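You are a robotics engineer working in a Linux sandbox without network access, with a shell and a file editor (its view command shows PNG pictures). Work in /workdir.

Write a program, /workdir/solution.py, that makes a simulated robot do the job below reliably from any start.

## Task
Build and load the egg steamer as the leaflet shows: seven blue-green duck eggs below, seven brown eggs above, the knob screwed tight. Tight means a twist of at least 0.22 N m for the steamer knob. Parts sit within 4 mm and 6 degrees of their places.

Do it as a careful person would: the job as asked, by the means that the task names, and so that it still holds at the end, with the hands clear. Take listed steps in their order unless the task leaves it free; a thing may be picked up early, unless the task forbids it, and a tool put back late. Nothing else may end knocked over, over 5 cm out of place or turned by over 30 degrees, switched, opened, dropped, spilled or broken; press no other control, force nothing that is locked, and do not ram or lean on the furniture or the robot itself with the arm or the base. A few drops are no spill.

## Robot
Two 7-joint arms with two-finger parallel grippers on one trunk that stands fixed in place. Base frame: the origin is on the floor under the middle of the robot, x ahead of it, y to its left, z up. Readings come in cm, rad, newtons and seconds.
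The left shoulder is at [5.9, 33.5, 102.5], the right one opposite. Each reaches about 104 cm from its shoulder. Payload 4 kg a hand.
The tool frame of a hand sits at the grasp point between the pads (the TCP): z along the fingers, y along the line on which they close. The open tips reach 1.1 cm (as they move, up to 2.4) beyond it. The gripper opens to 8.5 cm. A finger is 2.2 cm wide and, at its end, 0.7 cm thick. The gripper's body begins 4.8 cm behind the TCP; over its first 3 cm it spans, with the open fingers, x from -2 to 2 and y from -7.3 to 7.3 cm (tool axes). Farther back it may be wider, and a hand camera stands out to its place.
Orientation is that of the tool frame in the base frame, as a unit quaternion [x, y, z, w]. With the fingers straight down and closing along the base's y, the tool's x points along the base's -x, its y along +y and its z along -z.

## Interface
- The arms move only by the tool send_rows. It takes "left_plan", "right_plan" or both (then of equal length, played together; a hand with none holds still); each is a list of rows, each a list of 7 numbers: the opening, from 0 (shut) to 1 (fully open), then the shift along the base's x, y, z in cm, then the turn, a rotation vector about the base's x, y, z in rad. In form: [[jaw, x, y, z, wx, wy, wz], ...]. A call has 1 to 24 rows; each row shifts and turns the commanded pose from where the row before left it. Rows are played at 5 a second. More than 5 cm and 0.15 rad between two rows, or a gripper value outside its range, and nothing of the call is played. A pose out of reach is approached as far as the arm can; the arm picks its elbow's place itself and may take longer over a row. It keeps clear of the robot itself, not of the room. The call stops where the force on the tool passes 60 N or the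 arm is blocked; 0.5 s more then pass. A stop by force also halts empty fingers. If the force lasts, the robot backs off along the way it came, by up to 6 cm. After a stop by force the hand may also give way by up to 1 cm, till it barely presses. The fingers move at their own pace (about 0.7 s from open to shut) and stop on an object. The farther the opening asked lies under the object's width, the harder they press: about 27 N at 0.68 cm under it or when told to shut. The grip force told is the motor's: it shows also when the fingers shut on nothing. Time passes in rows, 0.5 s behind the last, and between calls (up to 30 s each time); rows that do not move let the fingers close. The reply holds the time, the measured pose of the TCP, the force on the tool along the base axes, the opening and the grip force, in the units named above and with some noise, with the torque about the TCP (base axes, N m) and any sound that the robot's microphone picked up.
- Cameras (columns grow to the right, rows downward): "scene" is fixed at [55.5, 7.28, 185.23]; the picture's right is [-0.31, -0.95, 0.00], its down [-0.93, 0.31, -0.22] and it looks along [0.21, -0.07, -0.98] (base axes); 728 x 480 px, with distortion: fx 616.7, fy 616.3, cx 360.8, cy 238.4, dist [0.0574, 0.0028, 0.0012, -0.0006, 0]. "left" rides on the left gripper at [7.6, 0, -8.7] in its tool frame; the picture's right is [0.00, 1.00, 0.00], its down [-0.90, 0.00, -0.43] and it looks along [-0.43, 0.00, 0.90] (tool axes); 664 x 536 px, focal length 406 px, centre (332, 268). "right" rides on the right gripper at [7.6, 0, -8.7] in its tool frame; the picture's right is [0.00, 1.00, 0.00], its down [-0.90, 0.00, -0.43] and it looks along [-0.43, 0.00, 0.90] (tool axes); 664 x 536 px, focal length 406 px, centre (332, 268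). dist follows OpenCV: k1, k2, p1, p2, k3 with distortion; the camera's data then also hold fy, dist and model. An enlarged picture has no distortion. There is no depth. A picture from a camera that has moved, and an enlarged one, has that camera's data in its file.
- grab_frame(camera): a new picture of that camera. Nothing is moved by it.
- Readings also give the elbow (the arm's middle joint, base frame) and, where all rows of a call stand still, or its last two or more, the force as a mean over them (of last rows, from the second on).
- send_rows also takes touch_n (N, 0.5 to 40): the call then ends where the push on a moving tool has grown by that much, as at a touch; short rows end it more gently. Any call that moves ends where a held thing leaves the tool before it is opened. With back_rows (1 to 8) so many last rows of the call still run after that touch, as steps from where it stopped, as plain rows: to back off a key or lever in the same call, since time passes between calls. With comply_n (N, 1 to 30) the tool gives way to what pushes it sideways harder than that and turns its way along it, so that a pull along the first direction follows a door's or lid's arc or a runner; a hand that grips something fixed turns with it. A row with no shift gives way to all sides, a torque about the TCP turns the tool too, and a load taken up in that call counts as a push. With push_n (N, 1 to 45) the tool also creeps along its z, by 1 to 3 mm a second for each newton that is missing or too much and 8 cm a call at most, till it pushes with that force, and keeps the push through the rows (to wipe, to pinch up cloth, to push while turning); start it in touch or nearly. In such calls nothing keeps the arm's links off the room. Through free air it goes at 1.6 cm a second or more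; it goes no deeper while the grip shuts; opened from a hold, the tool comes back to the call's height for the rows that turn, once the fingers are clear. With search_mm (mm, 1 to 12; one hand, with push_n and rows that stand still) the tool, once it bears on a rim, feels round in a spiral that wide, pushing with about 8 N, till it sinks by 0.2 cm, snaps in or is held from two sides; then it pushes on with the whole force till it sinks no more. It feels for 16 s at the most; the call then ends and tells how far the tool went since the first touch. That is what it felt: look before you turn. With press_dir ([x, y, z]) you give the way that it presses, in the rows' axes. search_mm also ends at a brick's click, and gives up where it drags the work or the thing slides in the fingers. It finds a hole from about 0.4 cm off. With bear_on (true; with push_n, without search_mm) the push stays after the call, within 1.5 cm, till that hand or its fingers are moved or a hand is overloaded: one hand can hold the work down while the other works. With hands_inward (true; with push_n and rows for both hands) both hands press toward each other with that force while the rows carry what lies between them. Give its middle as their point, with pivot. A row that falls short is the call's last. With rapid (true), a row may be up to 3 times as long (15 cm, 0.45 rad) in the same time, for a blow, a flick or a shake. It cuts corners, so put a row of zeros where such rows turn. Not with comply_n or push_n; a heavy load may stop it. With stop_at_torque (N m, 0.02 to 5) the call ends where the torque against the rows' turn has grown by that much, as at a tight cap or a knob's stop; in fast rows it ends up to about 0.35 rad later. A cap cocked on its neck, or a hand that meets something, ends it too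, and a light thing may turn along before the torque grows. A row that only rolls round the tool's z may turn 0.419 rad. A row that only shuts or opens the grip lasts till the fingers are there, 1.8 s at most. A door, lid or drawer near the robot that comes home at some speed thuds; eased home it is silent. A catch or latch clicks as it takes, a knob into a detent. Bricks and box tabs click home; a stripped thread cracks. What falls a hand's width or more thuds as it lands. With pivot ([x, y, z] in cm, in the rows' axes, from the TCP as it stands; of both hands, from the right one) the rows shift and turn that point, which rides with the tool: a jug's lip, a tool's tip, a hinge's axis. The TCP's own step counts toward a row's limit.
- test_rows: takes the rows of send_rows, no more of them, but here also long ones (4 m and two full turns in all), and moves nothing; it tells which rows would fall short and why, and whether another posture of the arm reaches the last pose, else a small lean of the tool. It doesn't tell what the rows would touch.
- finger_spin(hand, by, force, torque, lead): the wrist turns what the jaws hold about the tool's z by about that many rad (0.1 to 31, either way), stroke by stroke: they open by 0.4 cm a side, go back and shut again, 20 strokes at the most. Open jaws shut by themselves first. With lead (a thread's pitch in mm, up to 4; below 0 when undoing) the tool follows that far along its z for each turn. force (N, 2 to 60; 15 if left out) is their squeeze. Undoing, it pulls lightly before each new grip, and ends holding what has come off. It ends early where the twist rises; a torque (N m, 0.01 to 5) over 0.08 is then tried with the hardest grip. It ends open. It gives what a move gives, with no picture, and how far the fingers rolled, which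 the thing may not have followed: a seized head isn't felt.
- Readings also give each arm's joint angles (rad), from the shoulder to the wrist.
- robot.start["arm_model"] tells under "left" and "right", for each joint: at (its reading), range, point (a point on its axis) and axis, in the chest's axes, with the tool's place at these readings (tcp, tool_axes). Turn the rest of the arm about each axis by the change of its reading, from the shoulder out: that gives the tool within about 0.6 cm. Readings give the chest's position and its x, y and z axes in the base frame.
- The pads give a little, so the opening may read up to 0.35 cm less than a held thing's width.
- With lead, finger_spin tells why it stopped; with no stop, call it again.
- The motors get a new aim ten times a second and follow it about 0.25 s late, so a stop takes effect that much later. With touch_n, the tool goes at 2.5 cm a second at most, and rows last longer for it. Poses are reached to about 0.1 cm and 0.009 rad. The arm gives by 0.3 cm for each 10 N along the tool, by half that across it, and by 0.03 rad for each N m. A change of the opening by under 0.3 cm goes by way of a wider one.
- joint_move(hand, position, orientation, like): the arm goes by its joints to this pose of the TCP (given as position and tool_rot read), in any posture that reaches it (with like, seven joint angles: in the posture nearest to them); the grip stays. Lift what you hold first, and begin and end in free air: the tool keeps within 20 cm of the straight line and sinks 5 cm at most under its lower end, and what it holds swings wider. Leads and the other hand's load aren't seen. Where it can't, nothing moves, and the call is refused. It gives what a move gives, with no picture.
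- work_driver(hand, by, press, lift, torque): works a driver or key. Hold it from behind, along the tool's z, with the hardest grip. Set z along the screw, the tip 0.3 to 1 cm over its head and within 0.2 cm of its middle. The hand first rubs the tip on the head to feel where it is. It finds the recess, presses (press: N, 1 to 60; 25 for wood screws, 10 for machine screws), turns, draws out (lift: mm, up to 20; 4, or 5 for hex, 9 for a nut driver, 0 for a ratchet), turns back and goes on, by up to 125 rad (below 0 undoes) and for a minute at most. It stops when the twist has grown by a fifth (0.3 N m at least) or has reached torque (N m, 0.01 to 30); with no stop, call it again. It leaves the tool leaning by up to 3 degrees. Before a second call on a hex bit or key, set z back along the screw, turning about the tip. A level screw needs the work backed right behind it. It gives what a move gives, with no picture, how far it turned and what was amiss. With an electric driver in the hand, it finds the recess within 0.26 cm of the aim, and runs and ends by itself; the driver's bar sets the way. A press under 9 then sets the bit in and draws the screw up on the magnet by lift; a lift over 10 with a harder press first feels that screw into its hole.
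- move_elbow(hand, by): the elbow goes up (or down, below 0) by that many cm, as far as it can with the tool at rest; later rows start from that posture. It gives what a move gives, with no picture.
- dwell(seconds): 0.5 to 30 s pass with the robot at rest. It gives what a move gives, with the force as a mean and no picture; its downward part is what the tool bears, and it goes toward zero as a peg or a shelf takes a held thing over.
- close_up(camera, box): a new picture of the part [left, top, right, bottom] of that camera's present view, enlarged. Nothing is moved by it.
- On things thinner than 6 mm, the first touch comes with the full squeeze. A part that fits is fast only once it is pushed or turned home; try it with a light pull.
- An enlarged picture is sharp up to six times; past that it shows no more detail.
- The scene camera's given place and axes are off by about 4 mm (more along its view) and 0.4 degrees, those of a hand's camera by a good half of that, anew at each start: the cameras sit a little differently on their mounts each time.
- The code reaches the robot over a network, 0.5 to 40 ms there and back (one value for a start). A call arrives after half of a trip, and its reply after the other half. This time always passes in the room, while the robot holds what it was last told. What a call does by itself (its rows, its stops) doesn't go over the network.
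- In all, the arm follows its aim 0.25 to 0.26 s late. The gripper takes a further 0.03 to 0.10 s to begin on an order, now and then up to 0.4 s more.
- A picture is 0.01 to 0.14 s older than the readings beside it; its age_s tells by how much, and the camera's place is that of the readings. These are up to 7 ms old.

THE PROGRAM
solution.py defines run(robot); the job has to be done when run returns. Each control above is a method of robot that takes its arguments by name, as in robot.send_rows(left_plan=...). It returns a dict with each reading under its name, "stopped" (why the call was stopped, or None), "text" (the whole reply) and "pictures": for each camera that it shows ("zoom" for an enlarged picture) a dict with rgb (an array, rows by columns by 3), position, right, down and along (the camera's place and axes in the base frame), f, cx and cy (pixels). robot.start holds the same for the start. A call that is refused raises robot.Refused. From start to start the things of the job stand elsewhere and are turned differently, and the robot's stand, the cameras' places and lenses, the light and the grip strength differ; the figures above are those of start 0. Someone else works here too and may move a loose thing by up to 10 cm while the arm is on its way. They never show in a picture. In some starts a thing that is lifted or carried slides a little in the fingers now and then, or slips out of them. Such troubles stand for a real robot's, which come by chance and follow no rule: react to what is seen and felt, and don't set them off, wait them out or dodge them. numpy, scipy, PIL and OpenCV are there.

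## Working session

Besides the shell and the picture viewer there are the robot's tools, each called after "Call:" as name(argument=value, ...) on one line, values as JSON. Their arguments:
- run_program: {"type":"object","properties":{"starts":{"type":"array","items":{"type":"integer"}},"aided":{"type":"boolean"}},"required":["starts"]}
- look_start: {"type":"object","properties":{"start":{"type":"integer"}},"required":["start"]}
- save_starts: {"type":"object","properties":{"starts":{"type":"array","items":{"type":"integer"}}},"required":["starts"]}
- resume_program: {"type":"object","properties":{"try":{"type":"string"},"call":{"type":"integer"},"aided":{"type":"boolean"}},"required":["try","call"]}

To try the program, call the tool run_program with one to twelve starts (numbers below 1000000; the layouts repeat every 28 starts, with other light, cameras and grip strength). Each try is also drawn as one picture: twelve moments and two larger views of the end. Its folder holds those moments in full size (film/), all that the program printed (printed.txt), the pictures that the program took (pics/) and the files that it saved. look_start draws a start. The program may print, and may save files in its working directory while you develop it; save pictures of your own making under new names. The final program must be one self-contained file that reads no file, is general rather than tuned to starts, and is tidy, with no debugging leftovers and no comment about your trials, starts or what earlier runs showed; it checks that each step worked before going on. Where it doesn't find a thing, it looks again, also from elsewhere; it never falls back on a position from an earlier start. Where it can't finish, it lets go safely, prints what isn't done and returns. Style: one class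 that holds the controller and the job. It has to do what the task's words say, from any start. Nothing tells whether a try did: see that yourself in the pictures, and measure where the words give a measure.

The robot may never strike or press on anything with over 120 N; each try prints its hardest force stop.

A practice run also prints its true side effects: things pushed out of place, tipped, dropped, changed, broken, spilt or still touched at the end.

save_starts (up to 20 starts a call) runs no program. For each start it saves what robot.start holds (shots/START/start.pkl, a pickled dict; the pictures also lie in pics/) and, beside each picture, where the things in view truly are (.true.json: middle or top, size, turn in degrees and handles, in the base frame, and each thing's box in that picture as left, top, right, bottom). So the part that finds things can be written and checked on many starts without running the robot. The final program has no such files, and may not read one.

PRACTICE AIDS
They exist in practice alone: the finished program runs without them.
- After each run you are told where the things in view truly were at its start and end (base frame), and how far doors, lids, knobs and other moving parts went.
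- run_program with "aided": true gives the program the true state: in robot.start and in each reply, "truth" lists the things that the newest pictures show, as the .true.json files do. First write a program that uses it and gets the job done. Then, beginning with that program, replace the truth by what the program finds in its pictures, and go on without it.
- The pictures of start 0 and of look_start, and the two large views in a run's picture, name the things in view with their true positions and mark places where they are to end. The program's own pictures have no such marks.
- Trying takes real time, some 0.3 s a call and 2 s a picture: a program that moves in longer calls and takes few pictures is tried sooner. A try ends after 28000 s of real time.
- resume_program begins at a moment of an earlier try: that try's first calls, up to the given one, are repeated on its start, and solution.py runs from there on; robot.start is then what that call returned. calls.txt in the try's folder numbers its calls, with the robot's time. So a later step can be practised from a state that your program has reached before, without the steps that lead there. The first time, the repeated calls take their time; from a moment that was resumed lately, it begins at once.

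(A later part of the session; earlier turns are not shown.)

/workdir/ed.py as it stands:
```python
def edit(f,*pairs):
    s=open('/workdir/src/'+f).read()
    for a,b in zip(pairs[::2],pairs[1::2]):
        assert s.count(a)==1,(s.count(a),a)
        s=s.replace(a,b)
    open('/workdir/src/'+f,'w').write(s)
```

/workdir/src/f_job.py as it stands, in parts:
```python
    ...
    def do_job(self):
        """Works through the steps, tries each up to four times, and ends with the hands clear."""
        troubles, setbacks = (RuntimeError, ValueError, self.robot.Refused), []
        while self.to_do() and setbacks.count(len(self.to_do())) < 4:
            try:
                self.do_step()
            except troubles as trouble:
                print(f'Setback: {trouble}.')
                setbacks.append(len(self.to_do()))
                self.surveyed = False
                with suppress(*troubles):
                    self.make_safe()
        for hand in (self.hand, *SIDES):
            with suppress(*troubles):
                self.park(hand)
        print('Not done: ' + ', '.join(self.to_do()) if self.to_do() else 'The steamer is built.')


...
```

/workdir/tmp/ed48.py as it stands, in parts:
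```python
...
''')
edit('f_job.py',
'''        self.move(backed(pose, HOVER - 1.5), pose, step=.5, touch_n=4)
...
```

```bash
cd /workdir; cat src/a_geometry.py; cat src/z_dev.py
```

```text
"""Builds and loads the egg steamer with two arms.

Lengths are in cm and angles in degrees, unless a name says otherwise. A pose is a pair
(position, rotation matrix). A thing has a middle and a frame whose z is its axis.
"""
from contextlib import suppress
from functools import reduce
from itertools import product
from types import SimpleNamespace

import cv2
import numpy as np
from scipy.spatial.transform import Rotation

STEPS = ('short spacer', 'plate', *['duck egg'] * 7, 'long spacer', 'plate', *['hen egg'] * 7,
         'sleeve', 'knob', 'tightening')
SIDES = {'left': 1, 'right': -1}
UP = np.array([0., 0., 1.])
UPRIGHT = np.eye(3)

# Radius and height of the round things; half length, half width and height of the flat ones.
ROUND = {'foot': (10.25, 1.4), 'rod': (.39, 18.25), 'plate': (9.81, 2.),
         'short spacer': (.94, 2.2), 'long spacer': (.94, 5.5), 'sleeve': (1.08, 4.45),
         'knob': (1.77, 2.3), 'duck egg': (2.34, 6.), 'hen egg': (2.17, 5.6),
         'unknown': (2., 6.3)}
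FLAT = {'red tray': (12.6, 6., 2.4), 'blue tray': (12.6, 6., 2.4), 'board': (10.5, 2.5, .8)}
TRAYS = ('red tray', 'blue tray')
TUBES = ('short spacer', 'long spacer', 'sleeve')
SMALL_PARTS = (*TUBES, 'knob')
TABLE_HEIGHT = 74.
FOOT_FLOOR = .8
PLATE_THICKNESS, HUB_RADIUS, HOLE_RADIUS, HOLE_CIRCLE, HOLE_ANGLE = .25, 1.29, 1.88, 6.8, 360 / 7
# How far an egg can be swung round the rod in its hole before the plate follows.
HOLE_PLAY = 2.5
# The knob goes this far onto the rod before its thread takes.
KNOB_LEAD_IN = .5
THREAD_PITCH = .125
# N m: the most that a freely running knob resists with, and what counts as tight.
RUNNING_TORQUE, TIGHT_TORQUE = .13, .22
# Height of an egg's middle over the table when it is in its tray, and over a plate that bears it.
EGG_IN_TRAY = {'duck egg': 3.83, 'hen egg': 3.45}
EGG_IN_PLATE = {'duck egg': 1.49, 'hen egg': 1.08}
# How far over an egg's middle it is widest.
EGG_WAIST = .35

# Colours as log(green / red) and log(green / blue): the table's, and the others' less the table's.
TABLE_COLOUR = (.2, .2)
COLOURS = {'table': (0, 0), 'grey': (-.2, -.12), 'duck egg': (-.07, -.1), 'brown': (-.58, .32),
           'red tray': (-.88, .07), 'blue tray': (.03, -.52)}
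EGG_COLOUR = {'duck egg': 'duck egg', 'hen egg': 'brown'}
SPECK_HEIGHT = TABLE_HEIGHT + 2
# A grid of (x, y) over all the space in front of the robot.
MAP_STEP = .25
MAP = np.stack(np.meshgrid(np.arange(42, 116, MAP_STEP), np.arange(-70, 70, MAP_STEP),
                           indexing='ij'), -1)

# How freely a fit may shift a thing along x, y, z (cm) and turn it about them (rad).
RESTING = np.array([1, 1, .005, .001, .001, .2])
ROCKING = np.array([1, 1, .03, .04, .04, .2])
TUMBLED = np.array([1, 1, .7, .2, .2, .2])
IN_HAND = np.array([.15, .15, .25, .03, .03, .03])
MOUNTING = np.array([.4, .4, .4, .008, .008, .008])

# The arm's links: from the tool back to the wrist, and on both sides of the elbow.
WRIST_BACK, UPPER_ARM, FOREARM = 31., 42.1, 31.4
ELBOW_RADIUS = 6.
# How far the arms may reach out over the table's sides, where a wall may stand.
OVERHANG = 6.
EASY_JOINTS = [0, .25, 0, 1.75, 0, 1, 0]
PARKED = {hand: np.array([38., 43 * side, 98]) for hand, side in SIDES.items()}
LOOKOUT = {hand: np.array([44., 20 * side, 120]) for hand, side in SIDES.items()}
LOOK_SPOTS = (62, 0), (64, 30), (64, -30), (82, 25), (82, -25), (78, 0)
OPEN = 8.5
HOVER = 6.

# For each kind: the angles between the fingers and its axis that suit it, the best first; how
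# far the pads may reach past its axis; and how far under its width the jaws are told to shut.
GRIPS = {
    'short spacer': SimpleNamespace(tilts=(52, 60, 68), depths=(1.2, .8), squeeze=.8),
    'long spacer': SimpleNamespace(tilts=(52, 60, 42, 68), depths=(1.2, .8), squeeze=.8),
    'sleeve': SimpleNamespace(tilts=(52, 60, 42, 68, 30), depths=(1.2, .8), squeeze=.8),
    'plate': SimpleNamespace(tilts=(52,), depths=(1.4,), squeeze=.8),
    'knob': SimpleNamespace(tilts=(45, 55, 32), depths=(1.7, 1.2), squeeze=1.),
    'duck egg': SimpleNamespace(tilts=(35,), depths=(1.5, 1.25, 1.), squeeze=.5),
    'hen egg': SimpleNamespace(tilts=(35,), depths=(1.6, 1.25), squeeze=.5),
}


# ---------------------------------------------------------------- geometry

def unit(v):
    return v / np.maximum(np.linalg.norm(v, axis=-1, keepdims=True), 1e-9)


def turn(vector):
    return Rotation.from_rotvec(vector).as_matrix()


def turn_between(start, end):
    return Rotation.from_matrix(end @ start.T).as_rotvec()


def spin(angle):
    return turn(np.radians(angle) * UP)


def heading(angle):
    return np.array([np.cos(np.radians(angle)), np.sin(np.radians(angle)), 0.])


def bearing(v):
    return np.degrees(np.arctan2(v[1], v[0]))


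def wrap(angle, period=360.):
    return (angle + period / 2) % period - period / 2


def apart(a, b):
    """Level distance between two points."""
    return np.hypot(a[0] - b[0], a[1] - b[1])


def tool_frame(azimuth, tilt, roll=0.):
    """Fingers leaning by tilt from straight down towards azimuth, with the camera on top."""
    return Rotation.from_euler('ZYX', [azimuth, -tilt, 180 + roll], degrees=True).as_matrix()


def tool_angles(rotation):
    return Rotation.from_matrix(rotation * [1, -1, -1]).as_euler('ZYX', degrees=True) * [1, -1, 1]


def backed(pose, distance):
    return pose[0] - distance * pose[1][:, 2], pose[1]


def raised(pose, height):
    return pose[0] + height * UP, pose[1]


def swung(pose, pivot, angle):
    return pivot + spin(angle) @ (pose[0] - pivot), spin(angle) @ pose[1]


def arch(start, end, lift, pull, wound):
    """Poses from start to end on a way that bulges up by lift and towards the robot by pull.

    wound is roughly the azimuth at the start, counted on past a half turn.
    """
    first, last = tool_angles(start[1]), tool_angles(end[1])
    first[0] = wound + wrap(first[0] - wound)
    return [(start[0] + share * (end[0] - start[0]) + bulge * np.array([-pull, 0, lift]),
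             tool_frame(*(first + share * (last - first))))
            for phase in np.linspace(0, np.pi, 25)[1:]
            for share, bulge in [((1 - np.cos(phase)) / 2, np.sin(phase))]]


def paced(path, step):
    """Poses along a path, at most step apart and closer together at both of its ends."""
    legs = [(b[0] - a[0], turn_between(a[1], b[1])) for a, b in zip(path, path[1:])]
    marks = np.cumsum([0] + [max(np.linalg.norm(shift) / step, 1e-6,
                                 np.linalg.norm(rotation) / min(.14, .07 * step))
                             for shift, rotation in legs])
    pace = np.zeros(0)
    while pace.sum() < marks[-1]:
        k = np.arange(len(pace) + 1)
        pace = np.minimum(np.minimum(.5 + k / 2, .15 * 2. ** k[::-1]), 1)
    poses = []
    for place in np.interp(np.cumsum(pace) / pace.sum(), marks / marks[-1], range(len(path))):
        k = min(int(place), len(legs) - 1)
        poses.append((path[k][0] + (place - k) * legs[k][0],
                      turn((place - k) * legs[k][1]) @ path[k][1]))
    return poses


def strain(shoulder, pose):
    """Near 0 for a pose that is easy for the arm, 1 and more for one at its limits."""
    arm = backed(pose, WRIST_BACK)[0] - shoulder
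    length = np.linalg.norm(arm)
    cosine = (FOREARM ** 2 + length ** 2 - UPPER_ARM ** 2) / (2 * FOREARM * length)
    forearm = turn(np.arccos(np.clip(cosine, -1, 1)) * unit(np.cross(UP, arm))) @ unit(arm)
    bend = np.degrees(np.arccos(np.clip(forearm @ pose[1][:, 2], -1, 1)))
    twist = min(abs(tool_angles(pose[1])[0] - bearing(arm)), 190)
    return max(((length - 50) / 22.5) ** 6, (bend / 108) ** 4, (twist / 200) ** 2)


def arm_at(model, angles):
    """A point on each joint's axis, those axes, and the tool's pose."""
    points = np.array([*model['point'], model['tcp']]) + model['chest']
    axes = np.vstack([unit(np.array(model['axis'])), model['tool_axes']])
    for k, angle in enumerate(np.subtract(angles, model['at'])):
        swing = turn(angle * axes[k]).T
        points[k + 1:] = points[k] + (points[k + 1:] - points[k]) @ swing
        axes[k + 1:] = axes[k + 1:] @ swing
    return points[:7], axes[:7], (points[7], axes[7:].T)


def postures(model, angles, path):
    """The joint angles with which an arm is likely to pass each pose of a path."""
    for position, rotation in path:
        for _ in range(3):
            points, axes, tool = arm_at(model, angles)
            slopes = np.c_[np.cross(axes, tool[0] - points) / 100, axes]
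            error = np.r_[(position - tool[0]) / 100, turn_between(tool[1], rotation)]
            angles = angles + slopes @ np.linalg.solve(slopes.T @ slopes + .0025 * np.eye(6), error)
        yield angles


# ---------------------------------------------------------------- things

def make_thing(kind, middle, frame=UPRIGHT):
    size = ROUND.get(kind) or FLAT[kind]
    return SimpleNamespace(kind=kind, middle=np.array(middle, float), frame=frame,
                           radius=size[0], height=size[-1], eggs={}, endwise=False, score=0.)


def changed(original, **changes):
    return SimpleNamespace(**{**vars(original), **changes})


def moved(thing, x):
    """The thing shifted by x[:3] and turned by the rotation vector x[3:]."""
    return changed(thing, middle=thing.middle + x[:3], frame=turn(x[3:]) @ thing.frame)


def along(thing, height):
    """The point of a thing's axis at that height over its middle."""
    return thing.middle + height * thing.frame[:, 2]


def bottom(thing):
    return along(thing, -thing.height / 2)[2]


def top(thing):
    return along(thing, thing.height / 2)[2]


def flipped(thing):
    return changed(thing, frame=thing.frame * [1, -1, -1])


def endwise(tube):
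    """A lying tube as the upright drum that it is to fingers on its two ends, and back again."""
    return changed(tube, radius=tube.height / 2, height=2 * tube.radius,
                   frame=-tube.frame[:, ::-1], endwise=not tube.endwise)


def true_shape(thing):
    return endwise(thing) if thing.endwise else thing


def is_lying(thing):
    return abs(thing.frame[2, 2]) < .7


def resting(kind, point, lean=0., towards=0., floor=0.):
    """A round thing that stands, leans or lies on the table, or on a floor that high over it."""
    radius, height = ROUND[kind]
    frame = spin(towards) @ turn([0, np.radians(lean), 0])
    rise = height / 2 * abs(frame[2, 2]) + radius * abs(frame[2, 0])
    return make_thing(kind, (*point[:2], TABLE_HEIGHT + floor + rise), frame)


def hole(plate, index):
    """The middle of one of a plate's seven holes."""
    return (along(plate, PLATE_THICKNESS - plate.height / 2)
            + HOLE_CIRCLE * plate.frame @ heading(index * HOLE_ANGLE))


def egg_in(plate, index, kind):
    middle = hole(plate, index) + EGG_IN_PLATE[kind] * plate.frame[:, 2]
    return make_thing(kind, middle, plate.frame)


def eggs_of(plate):
    return [egg_in(plate, index, kind) for index, kind in plate.eggs.items()]


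def solid(middle, *half_sizes, rounding=0., ring=0.):
    """A box, or with two sizes a cylinder; with ring, that section swept round such a circle."""
    return middle, half_sizes, rounding, ring


def solids(thing):
    """The solids that a thing is made of."""
    half = thing.height / 2
    if thing.kind == 'plate':
        return [solid(along(thing, PLATE_THICKNESS / 2 - half), thing.radius, PLATE_THICKNESS / 2),
                solid(thing.middle, HUB_RADIUS, half)]
    if thing.kind == 'foot':
        return [solid(along(thing, FOOT_FLOOR / 2 - half), thing.radius, FOOT_FLOOR / 2),
                solid(thing.middle, .45, half, ring=thing.radius - .3)]
    if thing.kind in FLAT:
        pegs = [solid(along(thing, .95) + x * thing.frame[:, 0], .35, .55)
                for x in (-7.5, -2.5, 2.5, 7.5) if thing.kind == 'board']
        return [solid(thing.middle, *FLAT[thing.kind][:2], half), *pegs]
    rounding = thing.radius if thing.kind in EGG_IN_TRAY else 0
    return [solid(thing.middle, thing.radius, half, rounding=rounding)]


def gaps(balls, thing):
    """Distance of each ball (x, y, z, radius) from a thing."""
    result = np.inf
    for middle, sizes, rounding, ring in solids(thing):
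        local = (balls[..., :3] - middle) @ thing.frame
        if len(sizes) == 2:
            local = np.stack([np.hypot(local[..., 0], local[..., 1]) - ring, local[..., 2]], -1)
        beyond = np.abs(local) - sizes + rounding
        result = np.minimum(result, np.linalg.norm(np.maximum(beyond, 0), axis=-1)
                            + np.minimum(beyond.max(-1), 0) - rounding)
    return result - balls[..., 3]


def chain(start, end, radius, count):
    return np.c_[np.linspace(start, end, count), np.full(count, radius)]


def balls_of(thing):
    """Balls (x, y, z, radius) that roughly fill a thing."""
    if thing.radius > 9:
        radius = thing.height / 2 if thing.kind in FLAT else .7
        spots = np.array([[x, y, radius - thing.height / 2]
                          for x, y in product(np.arange(-12, 12.1, 1.2), repeat=2)])
        balls = np.c_[thing.middle + spots @ thing.frame.T, np.full(len(spots), radius)]
        if thing.kind in FLAT:
            return balls[(np.abs(spots) < np.array(FLAT[thing.kind]) - [.5, .5, 0]).all(1)]
        return balls[np.hypot(*spots.T[:2]) < thing.radius - .4]
    span = max(thing.height / 2 - thing.radius, 0)
    return chain(along(thing, -span), along(thing, span), thing.radius,
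                 2 + int(2 * span / thing.radius))


def finger_tip(width):
    """How far the finger tips reach beyond the tool's centre at that opening."""
    return np.sqrt(5.7 ** 2 - (width / 2 - .5) ** 2) - 3.3


def hand_balls(width):
    """Balls that cover the gripper, its camera and the wrist, in the tool frame."""
    y, z = width / 2, finger_tip(width)
    links = [((y + .35, z - .35), (y + .35, z - 3.4), .38, 6, (-.75, 0, .75)),
             ((y + .9, z - 1.05), (y + .9, z - 3.75), .42, 5, (-.35, .35)),
             ((1.3, -7.9), (y + .8, z - 4.3), .7, 6, (-1.3, 0, 1.3)),
             ((y + 1.7, z - 4.6), (y + 2.6, z - 5.1), .8, 2, (-.7, .7)),
             ((y + 2.6, z - 5.1), (6.3, -7.8), .9, 4, (-.6, .6)),
             ((5.2, -8.4), (4, -8.6), 1.2, 2, (0,)),
             ((0, -6.9), (2, -8.6), 2.2, 2, (0,)),
             ((.5, -9.8), (.5, -11.3), 1.9, 2, (-3.9,)),
             ((0, -15.5), (2.5, -15.5), 2.4, 2, (6,))]
    return np.vstack([chain((x, side * a[0], a[1]), (x, side * b[0], b[1]), radius, count)
                      for a, b, radius, count, xs in links for x in xs for side in (1, -1)]
                     + [chain((0, 0, -17), (0, 0, -WRIST_BACK), 5, 5),
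                        [[0, 0, -13.5, 4.3], [8.2, 0, -10, 2.1], [5.5, 0, -12, .9]]])


def at_poses(balls, poses):
    """Balls given in the tool frame, at each of the poses."""
    return np.vstack([np.c_[p + balls[:, :3] @ r.T, balls[:, 3]] for p, r in poses])


def grip_width(thing):
    return 2 * (HUB_RADIUS if thing.kind == 'plate' else thing.radius)


def gripped(thing, tilt, depth):
    """The thing in the tool frame, held with its axis at tilt to the fingers.

    The pads' leading corners reach past its axis by depth, and their lower corners stay
    above whatever it will come to rest on.
    """
    sine, cosine = np.sin(np.radians(tilt)), np.cos(np.radians(tilt))
    axis, forward = np.array([sine, 0, -cosine]), np.array([cosine, 0, sine])
    slant = np.clip(depth * (cosine ** 2 - sine ** 2) / max(2 * sine * cosine, .01), -1, .9)
    if thing.kind in EGG_IN_TRAY:
        level = thing.height / 2 + EGG_WAIST
        slant = min(slant, EGG_WAIST + EGG_IN_PLATE[thing.kind] - .3 - 2.2 * sine)
    else:
        floor = PLATE_THICKNESS + .05 if thing.kind == 'plate' else 0
        level = max(thing.height - 1.2, floor + .25 + 2.2 * sine + slant)
    pinch = [1.1, 0, finger_tip(grip_width(thing))] - depth * forward + slant * axis
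    return changed(thing, middle=pinch - (level - thing.height / 2) * axis,
                   frame=np.c_[forward, np.cross(axis, forward), axis])


def holding_pose(hold, middle, forward, axis=UP):
    """The tool's pose that brings a held thing to middle and axis, leaning towards forward."""
    own_axis = hold.frame[:, 2]
    own_forward = unit(np.cross(own_axis, [0, 1, 0]))
    forward = unit(forward - (forward @ axis) * axis)
    rotation = (np.c_[forward, np.cross(axis, forward), axis]
                @ np.c_[own_forward, np.cross(own_axis, own_forward), own_axis].T)
    return middle - rotation @ hold.middle, rotation


def level_pose(hold, middle, azimuth, lying):
    """The tool's pose, leaning towards azimuth, in which a held thing stands or lies at middle."""
    return holding_pose(hold, middle, *((-UP, heading(azimuth)) if lying else (heading(azimuth),)))


def in_room(hold, pose):
    """A thing given in the tool frame, with the tool at that pose."""
    return changed(hold, middle=pose[0] + pose[1] @ hold.middle, frame=pose[1] @ hold.frame)


def in_tool(thing, pose):
    return changed(thing, middle=(thing.middle - pose[0]) @ pose[1], frame=pose[1].T @ thing.frame)




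# ======== development only ========
import pickle, time, os
np.set_printoptions(precision=2, suppress=True, linewidth=200)
_log = None
def log(*a):
    global _log
    _log = _log or open('log.txt', 'w')
    print(*a, file=_log, flush=True)
def wrapm(name, after=None, before=None):
    f = getattr(EggSteamer, name)
    def g(self, *a, **k):
        if before: before(self, *a, **k)
        r = f(self, *a, **k)
        if after: after(self, r, *a, **k)
        return r
    setattr(EggSteamer, name, g)
def lean(t): return round(float(np.degrees(np.arccos(min(1, abs(t.frame[2, 2]))))), 1)
def _call(self, r, control, **k):
    self.n = getattr(self, 'n', 0) + 1
    s, h = self.state, self.hand
    if control == 'dwell' and k['seconds'] == .5:
        d = np.linalg.norm(self.pose(h)[0] - self._p[0]), np.degrees(np.linalg.norm(turn_between(self.pose(h)[1], self._p[1])))
        if d[0] > .03 or d[1] > .08: log(f'  settled {d[0]:.2f} cm {d[1]:.2f} deg')
        return
    if control in ('close_up', 'grab_frame'): log(f"  t={s['t']} {control} {k.get('camera')}"); return
    extra = {a: b for a, b in k.items() if not a.endswith('_plan') and a not in ('position', 'orientation', 'like')}
    n = len(k.get(h + '_plan', []))
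    notes = [(l[:40] if 'touch_n' in k else l[:400]) for l in s['text'].split('\n') if not l.startswith(('t:', 'left_', 'right_', 'chest', 'truth', 'left joints', 'right joints'))]
    log(f"  t={s['t']} {control[:5]} {h[0]} n={n} {np.array(s[h+'_position'])} {tool_angles(self.pose(h)[1]).round()} F{s[h+'_wrist_force']} T{s[h+'_wrist_torque']} w{s[h+'_gripper_width']} g{s[h+'_grip_force']} q{np.round(s[h+'_joint angles'],1)} e{np.round(s[h+'_elbow'])}", extra or '', notes or '')
wrapm('call', _call, lambda self, *a, **k: setattr(self, '_p', self.pose(self.hand)))
def _look(self, view, balls=None):
    self.nv = getattr(self, 'nv', 0) + 1
    if SAVE_VIEWS:
        pickle.dump(dict(view=changed(view, rgb=view.rgb.astype('u1'), shade=None, fields={}), loose=self.loose, stack=self.stack, held=self.held, pose=self.pose(self.hand), balls=balls, t=self.state['t']), open(f'v{self.nv:03d}.pkl', 'wb'))
    log(f'  view {self.nv}')
wrapm('look', _look)
def show_truth(self, names=('',)):
    for t in self.state.get('truth') or []:
        if any(n in t['name'] for n in names): log('    T', t['name'], t['centre'], 'yaw', t['yaw'], 'tilt', t['tilt'])
_locate = locate
def locate(*a, **k):
    global LAST
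    LAST = _locate(*a, **k); return LAST
def _find(self, found, thing, view, span, *a, **k):
    log(f'    find {thing.kind} score {found.score:.2f} at {found.middle} d {found.middle - thing.middle} turn {np.degrees(turn_between(thing.frame, found.frame))}')
wrapm('find', _find)
def _survey(self, r, kinds):
    log('survey', self.bounds, self.mounts)
    for t in self.stack + self.loose: log(f'    S {t.kind} {t.middle} yaw {bearing(t.frame[:, 2 if is_lying(t) else 0]):.0f} lean {lean(t)} score {t.score:.2f}')
wrapm('survey', _survey)
_readings = readings_of
def readings_of(view, point, kinds):
    r = _readings(view, point, kinds)
    log('    speck', point.kind, point.middle, [(p.kind, lean(p), round(float(p.middle[2]), 1), round(float(p.score), 2)) for p in sorted(r, key=lambda p: -p.score)[:4]])
    return r
_tri = triangulated
def triangulated(part, views):
    r = _tri(part, views); log(f'      tri {part.kind} {lean(part)} {part.score:.2f} -> {r.middle} lean {lean(r)} score {r.score:.2f}'); return r
wrapm('read_part', lambda self, r, s: log('    read', s.middle, [(p.kind, p.middle, lean(p), round(float(p.score), 2)) for p in r]))
wrapm('resistance', lambda self, r, k: log(f'    resist {r:.3f}'))
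wrapm('travel', lambda self, r, goal: r or log('    NO WAY', self.hand, goal[0], tool_angles(goal[1])))
SAVE_VIEWS = True
def _review(self, r, view):
    log(f'    hold {self.held.kind} {self._h0.middle} score {LAST.score:.2f} -> d {self.held.middle - self._h0.middle} turn {np.degrees(turn_between(self._h0.frame, self.held.frame))}')
wrapm('review_hold', _review, lambda self, view: setattr(self, '_h0', self.held))
def _best(self, o, options, **k):
    if hasattr(o, 'hold'): log(f"    grasp {o.thing.kind} {o.hand} cost {o.cost:.2f} jaw {o.jaw:.1f} hold {o.hold.middle} tilt {np.degrees(np.arccos(-o.hold.frame[2,2])):.0f} of {sum(p.cost < np.inf for p in options)}")
    if hasattr(o, 'offset'): log(f"    offset {o.offset} cost {o.cost:.2f}")
wrapm('go_to_best', _best)
def _step(self, *a):
    k = len(STEPS) - len(self.to_do())
    log(f"STEP {self.to_do()[0]} {k} t={self.state['t']} wall={time.time() - T0:.0f} call={self.robot.count}")
    light = lambda v: changed(v, rgb=None, shade=None, fields={})
    d = dict(vars(self), robot=self.robot.count, state={a: b for a, b in self.state.items() if a not in ('pictures', 'truth')}, cameras={n: light(v) for n, v in self.cameras.items()})
    pickle.dump(d, open(f'state_{k}_{self.robot.count}.pkl', 'wb'))
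    self._kind = self.to_do()[0]
    if k >= STOP_AT_STEP: raise SystemExit
class Counting:
    def __init__(self, robot, count=0): self._r, self.count, self.start, self.Refused = robot, count, robot.start, robot.Refused
    def __getattr__(self, name):
        def f(**k):
            self.count += 1
            return getattr(self._r, name)(**k)
        return f
RESUME = None
STOP_AT_STEP = 99
def run(robot):
    if RESUME:
        import base64, zlib
        job = EggSteamer.__new__(EggSteamer); vars(job).update(pickle.loads(zlib.decompress(base64.b64decode(RESUME))))
        job.robot = Counting(robot, job.robot); job.state.update(robot.start)
    else: job = EggSteamer(Counting(robot))
    show_truth(job)
    try: job.do_job()
    except SystemExit: print('stopped for development')
    log('END')
    if 'truth' in robot.start:
        job.call('grab_frame', camera='scene'); show_truth(job)
def _after(self, r, *a):
    if 'truth' in self.robot.start and self.to_do()[:1] != (self._kind,):
        self.call('grab_frame', camera='scene'); show_truth(self)
for _n in ('thread', 'load_egg', 'start_knob', 'tighten_knob'): wrapm(_n, _after, _step)
def _safe(self):
    import traceback, sys
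    log('TROUBLE', traceback.format_exc().strip().split('\n')[-1], 'last fit', LAST.kind, LAST.middle, round(float(LAST.score), 2), [f.name for f in traceback.extract_tb(sys.exc_info()[2]) if f.name != 'g'])
    if STOP_AT_TROUBLE: raise SystemExit
wrapm('make_safe', None, _safe)
T0 = time.time()
STOP_AT_TROUBLE = False
def _moved(self, r, *path, **k):
    d = self.pose(self.hand)[0] - path[-1][0]
    if not r and np.linalg.norm(d) > .25 and 'comply_n' not in k:
        import traceback
        log('    OFF', round(float(np.linalg.norm(d)), 2), d, [f.name for f in traceback.extract_stack() if f.name != 'g'][-3:-1])
wrapm('move', _moved)
wrapm('is_wound_up', lambda self, r: r and log('    WOUND', self.held and self.held.kind, self.joints(self.hand)))
```

```bash
cd /workdir; cat src/b_vision.py src/c_survey.py
```

```text
# ---------------------------------------------------------------- outlines
# An outline is an array of points, each with its tangent and a flag for being in sight.

def circle(middle, axis, radius, eye, count, facing=(-2, 2)):
    """facing bounds the cosine between a visible point's radius and the way to the eye."""
    near = unit(eye - middle - ((eye - middle) @ axis) * axis + [1e-6, 2e-6, 0])
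    angle = np.linspace(0, 2 * np.pi, count, endpoint=False)[:, None]
    spoke = np.cos(angle) * near + np.sin(angle) * np.cross(axis, near)
    seen = (facing[0] < np.cos(angle)) & (np.cos(angle) < facing[1])
    return np.hstack([middle + radius * spoke, np.cross(axis, spoke), seen])


def flanks(thing, radius, low, high, eye, count, seen=True):
    """The two straight sides of a cylinder's outline."""
    axis = thing.frame[:, 2]
    across = eye - thing.middle - ((eye - thing.middle) @ axis) * axis
    near, cosine = unit(across), min(radius / (np.linalg.norm(across) + 1e-9), 1)
    side = np.sqrt(1 - cosine ** 2) * np.cross(axis, near)
    spine = np.linspace(along(thing, low), along(thing, high), count + 2)[1:-1]
    points = np.vstack([spine + radius * (cosine * near + sign * side) for sign in (1, -1)])
    return np.c_[points, np.tile([*axis, seen and cosine < .8], (2 * count, 1))]


def drum(thing, radius, low, high, eye, top_radius=None, bore=None):
    """Outline of a cylinder, with the mouth of its bore."""
    axis = thing.frame[:, 2]
    across = np.linalg.norm(np.cross(eye - thing.middle, axis))
    slope = unit(eye - thing.middle) @ axis
    parts = [flanks(thing, radius, low, high, eye, 2 + int(2.5 * (high - low)))]
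    for height, sign, rim in ((high, 1, top_radius or radius), (low, -1, radius)):
        middle = along(thing, height)
        faces = sign * unit(eye - middle) @ axis > .12
        parts.append(circle(middle, axis, rim, eye, 32, (-2 if faces else rim / across + .15, 2)))
        if bore:
            parts.append(circle(middle, axis, bore, eye, 18, (-2 if sign * slope > .3 else 2, 2)))
    return np.vstack(parts)


def egg_outline(egg, eye):
    axis = egg.frame[:, 2]
    level = -np.cos(np.linspace(0, np.pi, 41))
    radii = .99 * egg.radius * np.sqrt(1 - level ** 2) * (1 + .13 * level)
    heights = level * egg.height / 2
    slopes = np.arctan2(-np.gradient(radii), np.gradient(heights))
    ring = circle(egg.middle, unit(egg.middle - eye), 1, egg.middle + [.1, 1, 0], 48)
    normals = ring[:, :3] - egg.middle
    for _ in range(3):
        slope = np.arcsin(np.clip(normals @ axis, -1, 1))
        points = (egg.middle + np.outer(np.interp(slope, slopes, heights), axis)
                  + np.interp(slope, slopes, radii)[:, None]
                  * unit(normals - np.outer(normals @ axis, axis)))
        rays = unit(points - eye)
        normals = unit(normals - (normals * rays).sum(1, keepdims=True) * rays)
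    above_seat = (points - egg.middle)[:, 2] > (-egg.height if is_lying(egg) else -1)
    return np.c_[points, np.cross(normals, rays), above_seat]


def outline(thing, eye):
    thing = true_shape(thing)
    axis, half = thing.frame[:, 2], thing.height / 2
    if thing.kind in EGG_IN_TRAY:
        return egg_outline(thing, eye)
    if thing.kind in FLAT:
        corners = np.array([[1, 1, 0], [-1, 1, 0], [-1, -1, 0], [1, -1, 0]]) * FLAT[thing.kind]
        corners = along(thing, half) + corners @ thing.frame.T
        return np.vstack([np.c_[np.linspace(a, b, 18)[1:-1], np.tile([*unit(b - a), 1], (16, 1))]
                          for a, b in zip(corners, np.roll(corners, 1, 0))])
    if thing.kind == 'foot':
        return circle(along(thing, half), axis, thing.radius, eye, 90)
    if thing.kind == 'rod':
        return np.vstack([circle(along(thing, half), axis, .3, eye, 32),
                          circle(along(thing, half - 1.36), axis, thing.radius, eye, 32, (.3, 2)),
                          flanks(thing, thing.radius, half - 1.4, half - .25, eye, 8)])
    if thing.kind == 'plate':
        across = np.linalg.norm(np.cross(eye - thing.middle, axis))
        rim = circle(along(thing, PLATE_THICKNESS - half), axis, thing.radius, eye, 90,
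                     (-2, .25 + thing.radius / across))
        return np.vstack([rim] + [egg_outline(egg, eye)[::2] for egg in eggs_of(thing)]
                         + [circle(hole(thing, k), axis, HOLE_RADIUS, eye, 30, (-.3, 2))
                            for k in range(7) if k not in thing.eggs])
    if thing.kind == 'knob':
        slope = unit(eye - thing.middle) @ axis
        cap = np.interp(slope, (.88, .98), (1.67, 1.72))
        return np.vstack([drum(thing, thing.radius, .54 - half, half - .33, eye, top_radius=cap),
                          flanks(thing, 1., -half, .5 - half, eye, 3, slope < .3)])
    return drum(thing, thing.radius - .02, -half, half, eye, bore=.49)


# ---------------------------------------------------------------- pictures

def make_view(picture, blockers=np.zeros((0, 4))):
    """A picture with its camera, and with balls that stand for what may block the sight."""
    axes = np.c_[picture['right'], picture['down'], picture['along']]
    rgb = picture['rgb'].astype('f4')
    return SimpleNamespace(
        rgb=rgb, shade=cv2.GaussianBlur(np.log(rgb + 25), (0, 0), .8), fields={},
        eye=np.array(picture['position'], float), axes=Rotation.from_matrix(axes).as_matrix(),
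        focus=picture['f'], centre=np.array([picture['cx'], picture['cy']]) - .5,
        size=np.array(rgb.shape[1::-1]), blockers=blockers, heeded=np.ones(rgb.shape[:2], 'u1'))


def carried(view, pose):
    """A view given in the tool frame, with the tool at that pose."""
    return changed(view, eye=pose[0] + pose[1] @ view.eye, axes=pose[1] @ view.axes,
                   blockers=at_poses(view.blockers, [pose]))


def remounted(view, x):
    """The view with its camera shifted by x[:3] and turned by x[3:], in its own axes."""
    return changed(view, eye=view.eye + view.axes @ x[:3], axes=view.axes @ turn(x[3:]))


def wiped(view, thing):
    """The view without the edges of a thing and those right beside it."""
    hull = cv2.convexHull(np.rint(project(view, outline(thing, view.eye)[:, :3])).astype('i4'))
    heeded = cv2.fillConvexPoly(view.heeded.copy(), hull, 0)
    cv2.polylines(heeded, [hull], True, 0, 1 + int(.4 * pixels_per_cm(view, thing.middle)))
    return changed(view, heeded=heeded, fields={})


def project(view, points):
    local = (points - view.eye) @ view.axes
    return view.centre + view.focus * local[..., :2] / np.maximum(local[..., 2:], .5)


def at_height(view, points, height):
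    """Where the lines of sight through the points pass that height."""
    return view.eye + (points - view.eye) * (height - view.eye[2]) / (points - view.eye)[..., 2:]


def laid(thing, view):
    """The thing lying on the table, on the line of sight through its middle."""
    return changed(thing, middle=at_height(view, thing.middle, TABLE_HEIGHT + thing.radius),
                   frame=turn([0, np.pi / 2, 0]))


def pixels_per_cm(view, point):
    return view.focus / max((point - view.eye) @ view.axes[:, 2], 1)


def hidden(eye, points, balls):
    """Which of the points have one of the balls between them and the eye."""
    middles = balls[:, :3] - eye
    distances = np.linalg.norm(middles, axis=1)
    ahead = unit(points - eye) @ middles.T
    return ((distances ** 2 - ahead ** 2 < (balls[:, 3] + .08) ** 2) & (ahead > 0)
            & (ahead < np.linalg.norm(points - eye, axis=1)[:, None])
            & (distances > balls[:, 3] + 1)).any(1)


def in_sight(view, points):
    pixels = project(view, points)
    framed = ((pixels > 3) & (pixels < view.size - 4)).all(1)
    return framed & ~hidden(view.eye, points, view.blockers)


def sample(image, pixels):
    pixels = pixels.astype('f4')
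    return cv2.remap(image, pixels[..., 0], pixels[..., 1], cv2.INTER_LINEAR,
                     borderMode=cv2.BORDER_REPLICATE)


def traced(view, thing):
    """A thing's outline in a view: its points, their pixels, tangents there and visibility."""
    line = outline(thing, view.eye)
    points = line[:, :3]
    pixels = project(view, points)
    tangents = unit(project(view, points + .01 * line[:, 3:6]) - pixels)
    seen = (line[:, 6] > 0) & in_sight(view, points)
    enough = seen.sum() > (.4 if thing.radius < 2 else .15) * line[:, 6].sum()
    return points, pixels, tangents, seen & enough


def edge_field(view, blur):
    """Per pixel, twice the direction of the edge as a complex number of length up to 1."""
    blur = round(max(blur, .8), 1)
    if blur not in view.fields:
        smooth = cv2.GaussianBlur(view.shade, (0, 0), blur)
        slope = np.gradient(smooth, axis=1) + 1j * np.gradient(smooth, axis=0)
        weak = .04 / np.hypot(blur, .8)
        field = view.heeded * (slope ** 2).sum(2) / ((np.abs(slope) ** 2).sum(2) + weak ** 2)
        view.fields[blur] = np.pad(field[1:-1, 1:-1], 1)
    return view.fields[blur]


def agreement(view, thing, blur, shifts=np.zeros((1, 3))):
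    """How well the picture's edges follow the outline, from -1 to 1, for each shift of it."""
    points, _, tangents, seen = traced(view, thing)
    if not seen.any():
        return np.zeros(len(shifts))
    field = edge_field(view, blur * pixels_per_cm(view, thing.middle))
    pixels = np.rint(np.clip(project(view, points[seen] + shifts[:, None]), 0, view.size - 1))
    found = field[pixels[..., 1].astype(int), pixels[..., 0].astype(int)]
    return -(found * (tangents[seen, 0] - 1j * tangents[seen, 1]) ** 2).real.mean(1)


def nearest_edges(view, thing, reach):
    """For each point of an outline: the edge beside it, its normal per cm, and a weight."""
    _, pixels, tangents, seen = traced(view, thing)
    normals = tangents[:, ::-1] * [1, -1]
    scale = pixels_per_cm(view, thing.middle)
    reach = max(reach * scale, 1.5)
    steps = np.arange(-np.ceil(reach) - 2, np.ceil(reach) + 2.1, .5)
    across = pixels[:, None] + steps[:, None] * normals[:, None]
    profile = sum(sample(view.shade, across + k * tangents[:, None]) for k in (-1.5, 0, 1.5)) / 3
    slope = np.linalg.norm(profile[:, 2:] - profile[:, :-2], axis=2)
    before, here, after, steps = slope[:, :-2], slope[:, 1:-1], slope[:, 2:], steps[2:-2]
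    merit = np.sqrt(here) * (here >= np.maximum(before, after)) * np.exp(-(steps / reach) ** 2 / 2)
    best = np.arange(len(merit)), merit.argmax(1)
    before, here, after = before[best], here[best], after[best]
    offset = steps[best[1]] + np.clip(
        (before - after) / np.minimum(before - 2 * here + after, -1e-9), -1, 1) / 4
    weights = seen * here ** 2 / (here ** 2 + .02 ** 2) * min(scale / 20, 1) ** 2
    return pixels + offset[:, None] * normals, normals / scale, weights


def fit(scene, freedom, reaches):
    """The parameters x for which the outlines of scene(x), pairs of view and thing, fit best."""
    x = np.zeros(len(freedom))
    for reach in reaches:
        edges, normals, weights = map(np.concatenate, zip(
            *(nearest_edges(view, thing, reach) for view, thing in scene(x))))

        def misfit(trial):
            pixels = np.vstack([project(view, outline(thing, view.eye)[:, :3])
                                for view, thing in scene(trial)])
            return ((pixels - edges) * normals).sum(1)

        error = misfit(x)
        slopes = np.array([misfit(x + 1e-4 * e) - error for e in np.eye(len(x))]).T / 1e-4
        step = np.zeros(len(x))
        for _ in range(6):
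            trust = weights / (1 + ((error + slopes @ step) / (reach / 3)) ** 2) / .08 ** 2
            step = -np.linalg.solve((slopes.T * trust) @ slopes + np.diag(freedom ** -2.),
                                    slopes.T @ (trust * error) + x / freedom ** 2)
        x += step
    return x


def fitted(thing, views, freedom, reaches):
    """The thing where its outline fits the views best, with the fit's score."""
    best = fit(lambda x: [(view, moved(thing, x)) for view in views], freedom, reaches)
    found = moved(thing, best)
    return changed(found, score=np.mean([agreement(view, found, .035) for view in views]))


def best_of(things):
    return max(things, key=lambda thing: thing.score)


def peaks(values, points, least, spacing):
    """The points of the highest values, no two of them nearer than spacing."""
    values, points, found = values.flatten(), points.reshape(-1, 3), []
    while values.max() > least and len(found) < 30:
        found.append(points[values.argmax()])
        values[np.linalg.norm(points - found[-1], axis=1) < spacing] = least
    return found


def locate(thing, view, span, spins=(0,), freedom=RESTING):
    """The thing where its outline fits the view best within span, with the fit's score."""
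    step = np.clip(span / 10, .07, .25 if thing.radius > 2 else .14)
    grid = np.array([[x, y, 0] for x, y in product(np.arange(-span, span + .01, step), repeat=2)])
    turned = [changed(thing, frame=spin(angle) @ thing.frame) for angle in spins]
    scores = (np.array([agreement(view, trial, .8 * step, grid) for trial in turned])
              - .03 * np.linalg.norm(grid, axis=1) / span)

    def refined(shift):
        best = scores[:, (grid == shift).all(1)].argmax()
        rough = changed(turned[best], middle=thing.middle + shift)
        return fitted(rough, [view], freedom, [max(2.5 * step, .25), max(1.2 * step, .15), .1])

    shifts = peaks(scores.max(0), grid, scores.max() - .15, .45)[:6]
    return best_of(map(refined, shifts))


# ---------------------------------------------------------------- searching a whole picture

def tints(view, points):
    """Colour (see COLOURS) and log brightness at each point of a grid or list of points."""
    image = cv2.GaussianBlur(np.log(view.rgb + 6), (0, 0), .7)
    red, green, blue = np.moveaxis(sample(image, np.atleast_3d(project(view, points).T).T), -1, 0)
    return np.stack([green - red, green - blue, green], -1)


def map_at(height):
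    return np.dstack([MAP, np.full(MAP.shape[:2], height)])


def colour_masks(view, height):
    """For each of COLOURS, the cells of MAP that show it if taken to lie at that height."""
    points = map_at(height)
    seen = np.array([in_sight(view, row[::2]) for row in points[::2]]).repeat(2, 0).repeat(2, 1)
    tint, table = tints(view, points), np.r_[TABLE_COLOUR, 0]
    for tolerance in (.2, .1):
        table = np.median(tint[seen & (np.hypot(*(tint - table).T[:2]).T < tolerance)], 0)
    tint -= table
    nearest = np.linalg.norm(tint[..., None, :2] - list(COLOURS.values()), axis=-1).argmin(-1)
    masks = {name: seen & (nearest == k) for k, name in enumerate(COLOURS)}
    masks['table'] &= tint[..., 2] > -.55
    masks['duck egg'] &= tint[..., 2] > .05
    masks['grey'] &= (tint[..., 2] > .05) | (tint[..., 2] < -.4)
    return masks


def depth_in(mask):
    """How far each cell of a mask over MAP lies from the mask's edge."""
    return MAP_STEP * cv2.distanceTransform(mask.astype('u1'), cv2.DIST_L2, 5)


def share_of(mask, radius):
    """How much of the surroundings of each cell of MAP belongs to a mask."""
    return cv2.GaussianBlur(mask.astype('f4'), (0, 0), radius / MAP_STEP)


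def patches(mask):
    """The connected patches of a mask over MAP as lists of points, the largest first."""
    count, labels = cv2.connectedComponents(mask.astype('u1'))
    return sorted((MAP[labels == k] for k in range(1, count)), key=len, reverse=True)


def covered(points):
    """The cells of MAP inside the convex hull of the points."""
    cells = np.rint((points[:, :2] - MAP[0, 0]) / MAP_STEP).astype('i4')[:, ::-1]
    return cv2.fillConvexPoly(np.zeros(MAP.shape[:2], 'u1'), cv2.convexHull(cells.copy()), 1) > 0


def find_discs(view, disc):
    """All places where a foot or a plate like this one shows, the best first."""
    middle = at_height(view, view.eye + view.axes[:, 2], disc.middle[2])
    rim = changed(disc, kind='foot', middle=middle)
    if disc.kind == 'plate':
        rim.height = 2 * PLATE_THICKNESS - disc.height
    grid = map_at(middle[2])[::3, ::3]
    bare = changed(view, blockers=view.blockers[:0])
    scores = np.array([agreement(bare, rim, .5, row - middle) for row in grid])
    spins = range(-24, 25, 6) if disc.kind == 'plate' else (0,)
    found = [locate(changed(disc, middle=point), view, 1.5, spins)
             for point in peaks(scores, grid, .3, 6)[:5]]
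    return sorted(found, key=lambda thing: -thing.score)


def find_plates(view):
    """The loose plates in a view, also those that lie askew."""
    plates = []
    for flat in find_discs(view, resting('plate', (0, 0))):
        if flat.score < .75:
            askew = [fitted(changed(flat, frame=spin(angle) @ flat.frame), [view], TUMBLED,
                            [1.5, 1.2, .9, .6, .4, .25, .15, .1]) for angle in (0, 17, -17)]
            flat = best_of([flat, *askew])
        plates.append(flat)
    return [plate for plate in plates if plate.score > .6 and is_framed(view, plate)]


def is_framed(view, thing):
    """Whether nearly all of a thing is in sight."""
    return in_sight(view, outline(thing, view.eye)[:, :3]).mean() > .8


def find_flat(view, kind, mask):
    """The tray or board that the largest patch of the mask belongs to, as a list of one or none."""
    for patch in patches(mask)[:1]:
        middle, sides, angle = cv2.minAreaRect(patch.astype('f4'))
        rough = make_thing(kind, (*middle, TABLE_HEIGHT + FLAT[kind][2] / 2),
                           spin(angle + 90 * (sides[1] > sides[0])))
        if max(sides) > 1.5 * FLAT[kind][0] and is_framed(view, rough):
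            return [locate(rough, view, 2, (0, -3, 3))]
    return []


def find_eggs(view, kind, mask, trays):
    """The eggs that show in the mask: standing in a tray, or else lying on the table."""
    eggs = []
    for point in peaks(share_of(mask, 1.3), map_at(TABLE_HEIGHT + EGG_IN_TRAY[kind]), .35, 3.5):
        egg = make_thing(kind, point)
        if any(gaps(np.r_[point, 0], tray) < 2.5 for tray in trays):
            eggs.append(locate(egg, view, 1))
        else:
            eggs.append(locate(laid(egg, view), view, 1.5, range(0, 360, 30)))
    return [egg for egg in eggs if egg.score > .76 and is_framed(view, egg)]


def find_specks(view, table, known):
    """Where something small and grey or black shows on the table, apart from the known things."""
    grey = colour_masks(view, SPECK_HEIGHT)['grey']
    grey &= depth_in(~covered(at_height(view, table, SPECK_HEIGHT))) < 1.7
    for thing in known:
        if thing.kind not in ('board', 'unknown'):
            points = outline(thing, view.eye)[:, :3]
            points = np.vstack([points, np.c_[points[:, :2], np.full(len(points), bottom(thing))]])
            grey &= depth_in(~covered(at_height(view, points, SPECK_HEIGHT))) > .3
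    for patch in patches(depth_in(~grey) < .6):
        if len(patch) * MAP_STEP ** 2 > 90:
            grey &= depth_in(~covered(patch)) > 1
    return peaks(share_of(grey, .6), map_at(SPECK_HEIGHT), .17, 2.5)


def readings_of(view, place, kinds):
    """What may be at a speck or on a disc: these kinds of part, standing, leaning or lying."""
    floor, span, found = bottom(place) + .3 - TABLE_HEIGHT, min(place.radius + 1.6, 9), []
    for kind in kinds:
        attitudes = ((0, (0,)), (25, range(0, 360, 40)),
                     (90, range(0, 360, 15) if kind == 'knob' else range(0, 180, 9)))
        found += [locate(resting(kind, place.middle, lean, floor=floor), view, span, spins)
                  for lean, spins in attitudes]
    return sorted((part for part in found if part.score > .35), key=lambda part: -part.score)


def triangulated(part, views):
    """A part that the first view shows, at the distance and the lean that fit the second too."""
    ray = unit(part.middle - views[0].eye)
    shifts = np.arange(-3, 2, .1)[:, None] * ray
    hinge = unit(np.cross(ray, part.frame[:, 2]))
    tipped = [changed(part, frame=turn(angle * hinge) @ part.frame)
              for angle in np.linspace(-.3, .3, 5)]
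    scores = np.array([agreement(views[0], trial, .1) + agreement(views[1], trial, .1, shifts)
                       for trial in tipped])
    which, where = np.unravel_index(scores.argmax(), scores.shape)
    rough = changed(tipped[which], middle=part.middle + shifts[where])
    found = fitted(rough, views, TUMBLED, [.3, .2, .15, .1])
    leeway = .15 if abs(found.frame[2, 2]) > .97 else .05
    for floor in (0, FLAT['board'][2]):
        level = resting(part.kind, found.middle, 90 * is_lying(found),
                        bearing(found.frame[:, 2]), floor)
        if abs(level.middle[2] - found.middle[2]) < .35:
            level = fitted(level, views, RESTING, [.2, .1])
            if level.score > found.score - leeway:
                return changed(level, score=max(level.score, found.score))
    return found
```

```bash
cd /workdir; cat > tmp/e1.py <<'EOF'
from ed import edit
edit('f_job.py', """                self.surveyed = False
                with suppress(*troubles):""", """                self.shunned.append(self.chosen)
                self.surveyed = False
                with suppress(*troubles):""")
EOF
./py tmp/e1.py; ./mk; grep -n shunned solution.py; cat lg; cat tr
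```

```text
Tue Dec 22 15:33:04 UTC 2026
861:        self.chosen, self.shunned = self.aim['left'], []
1047:                      for other in self.shunned)
1673:                self.shunned.append(self.chosen)
#!/bin/bash
# lg run step_regex [sed range] : compact log of a step (Q=1 keeps joints)
grep -v "^    S \|^    T \|close_up\|settled\|^survey" /workdir/runs/$1/log.txt | awk -v p="^STEP $2" '/^STEP/{on=($0~p)} on' | sed "s/send_ //; s/'stopped in row \([0-9]*\)[^]]\{0,22\}\([^]]*\)/STOP \1 \2/; s/ g[0-9.]* / /; s/  */ /g; s/[{}']//g" | { [ -n "$Q" ] && cat || sed 's/ q\[[^]]*\]//; s/ e\[[^]]*\]//'; } | cut -c1-${W:-190} | sed -n "${3:-1,60}p"
#!/bin/bash
# tr run before after : log lines round each trouble
grep -v "^    S \|^    T \|close_up\|^survey" /workdir/runs/$1/log.txt | sed "s/send_ //; s/'stopped in row \([0-9]*\)[^]]\{0,22\}\([^]]*\)/STOP \1 \2/; s/ g[0-9.]* / /; s/  */ /g; s/[{}']//g" | grep -B${2:-8} -A${3:-0} "^TROUBLE" | cut -c1-${4:-230}
```

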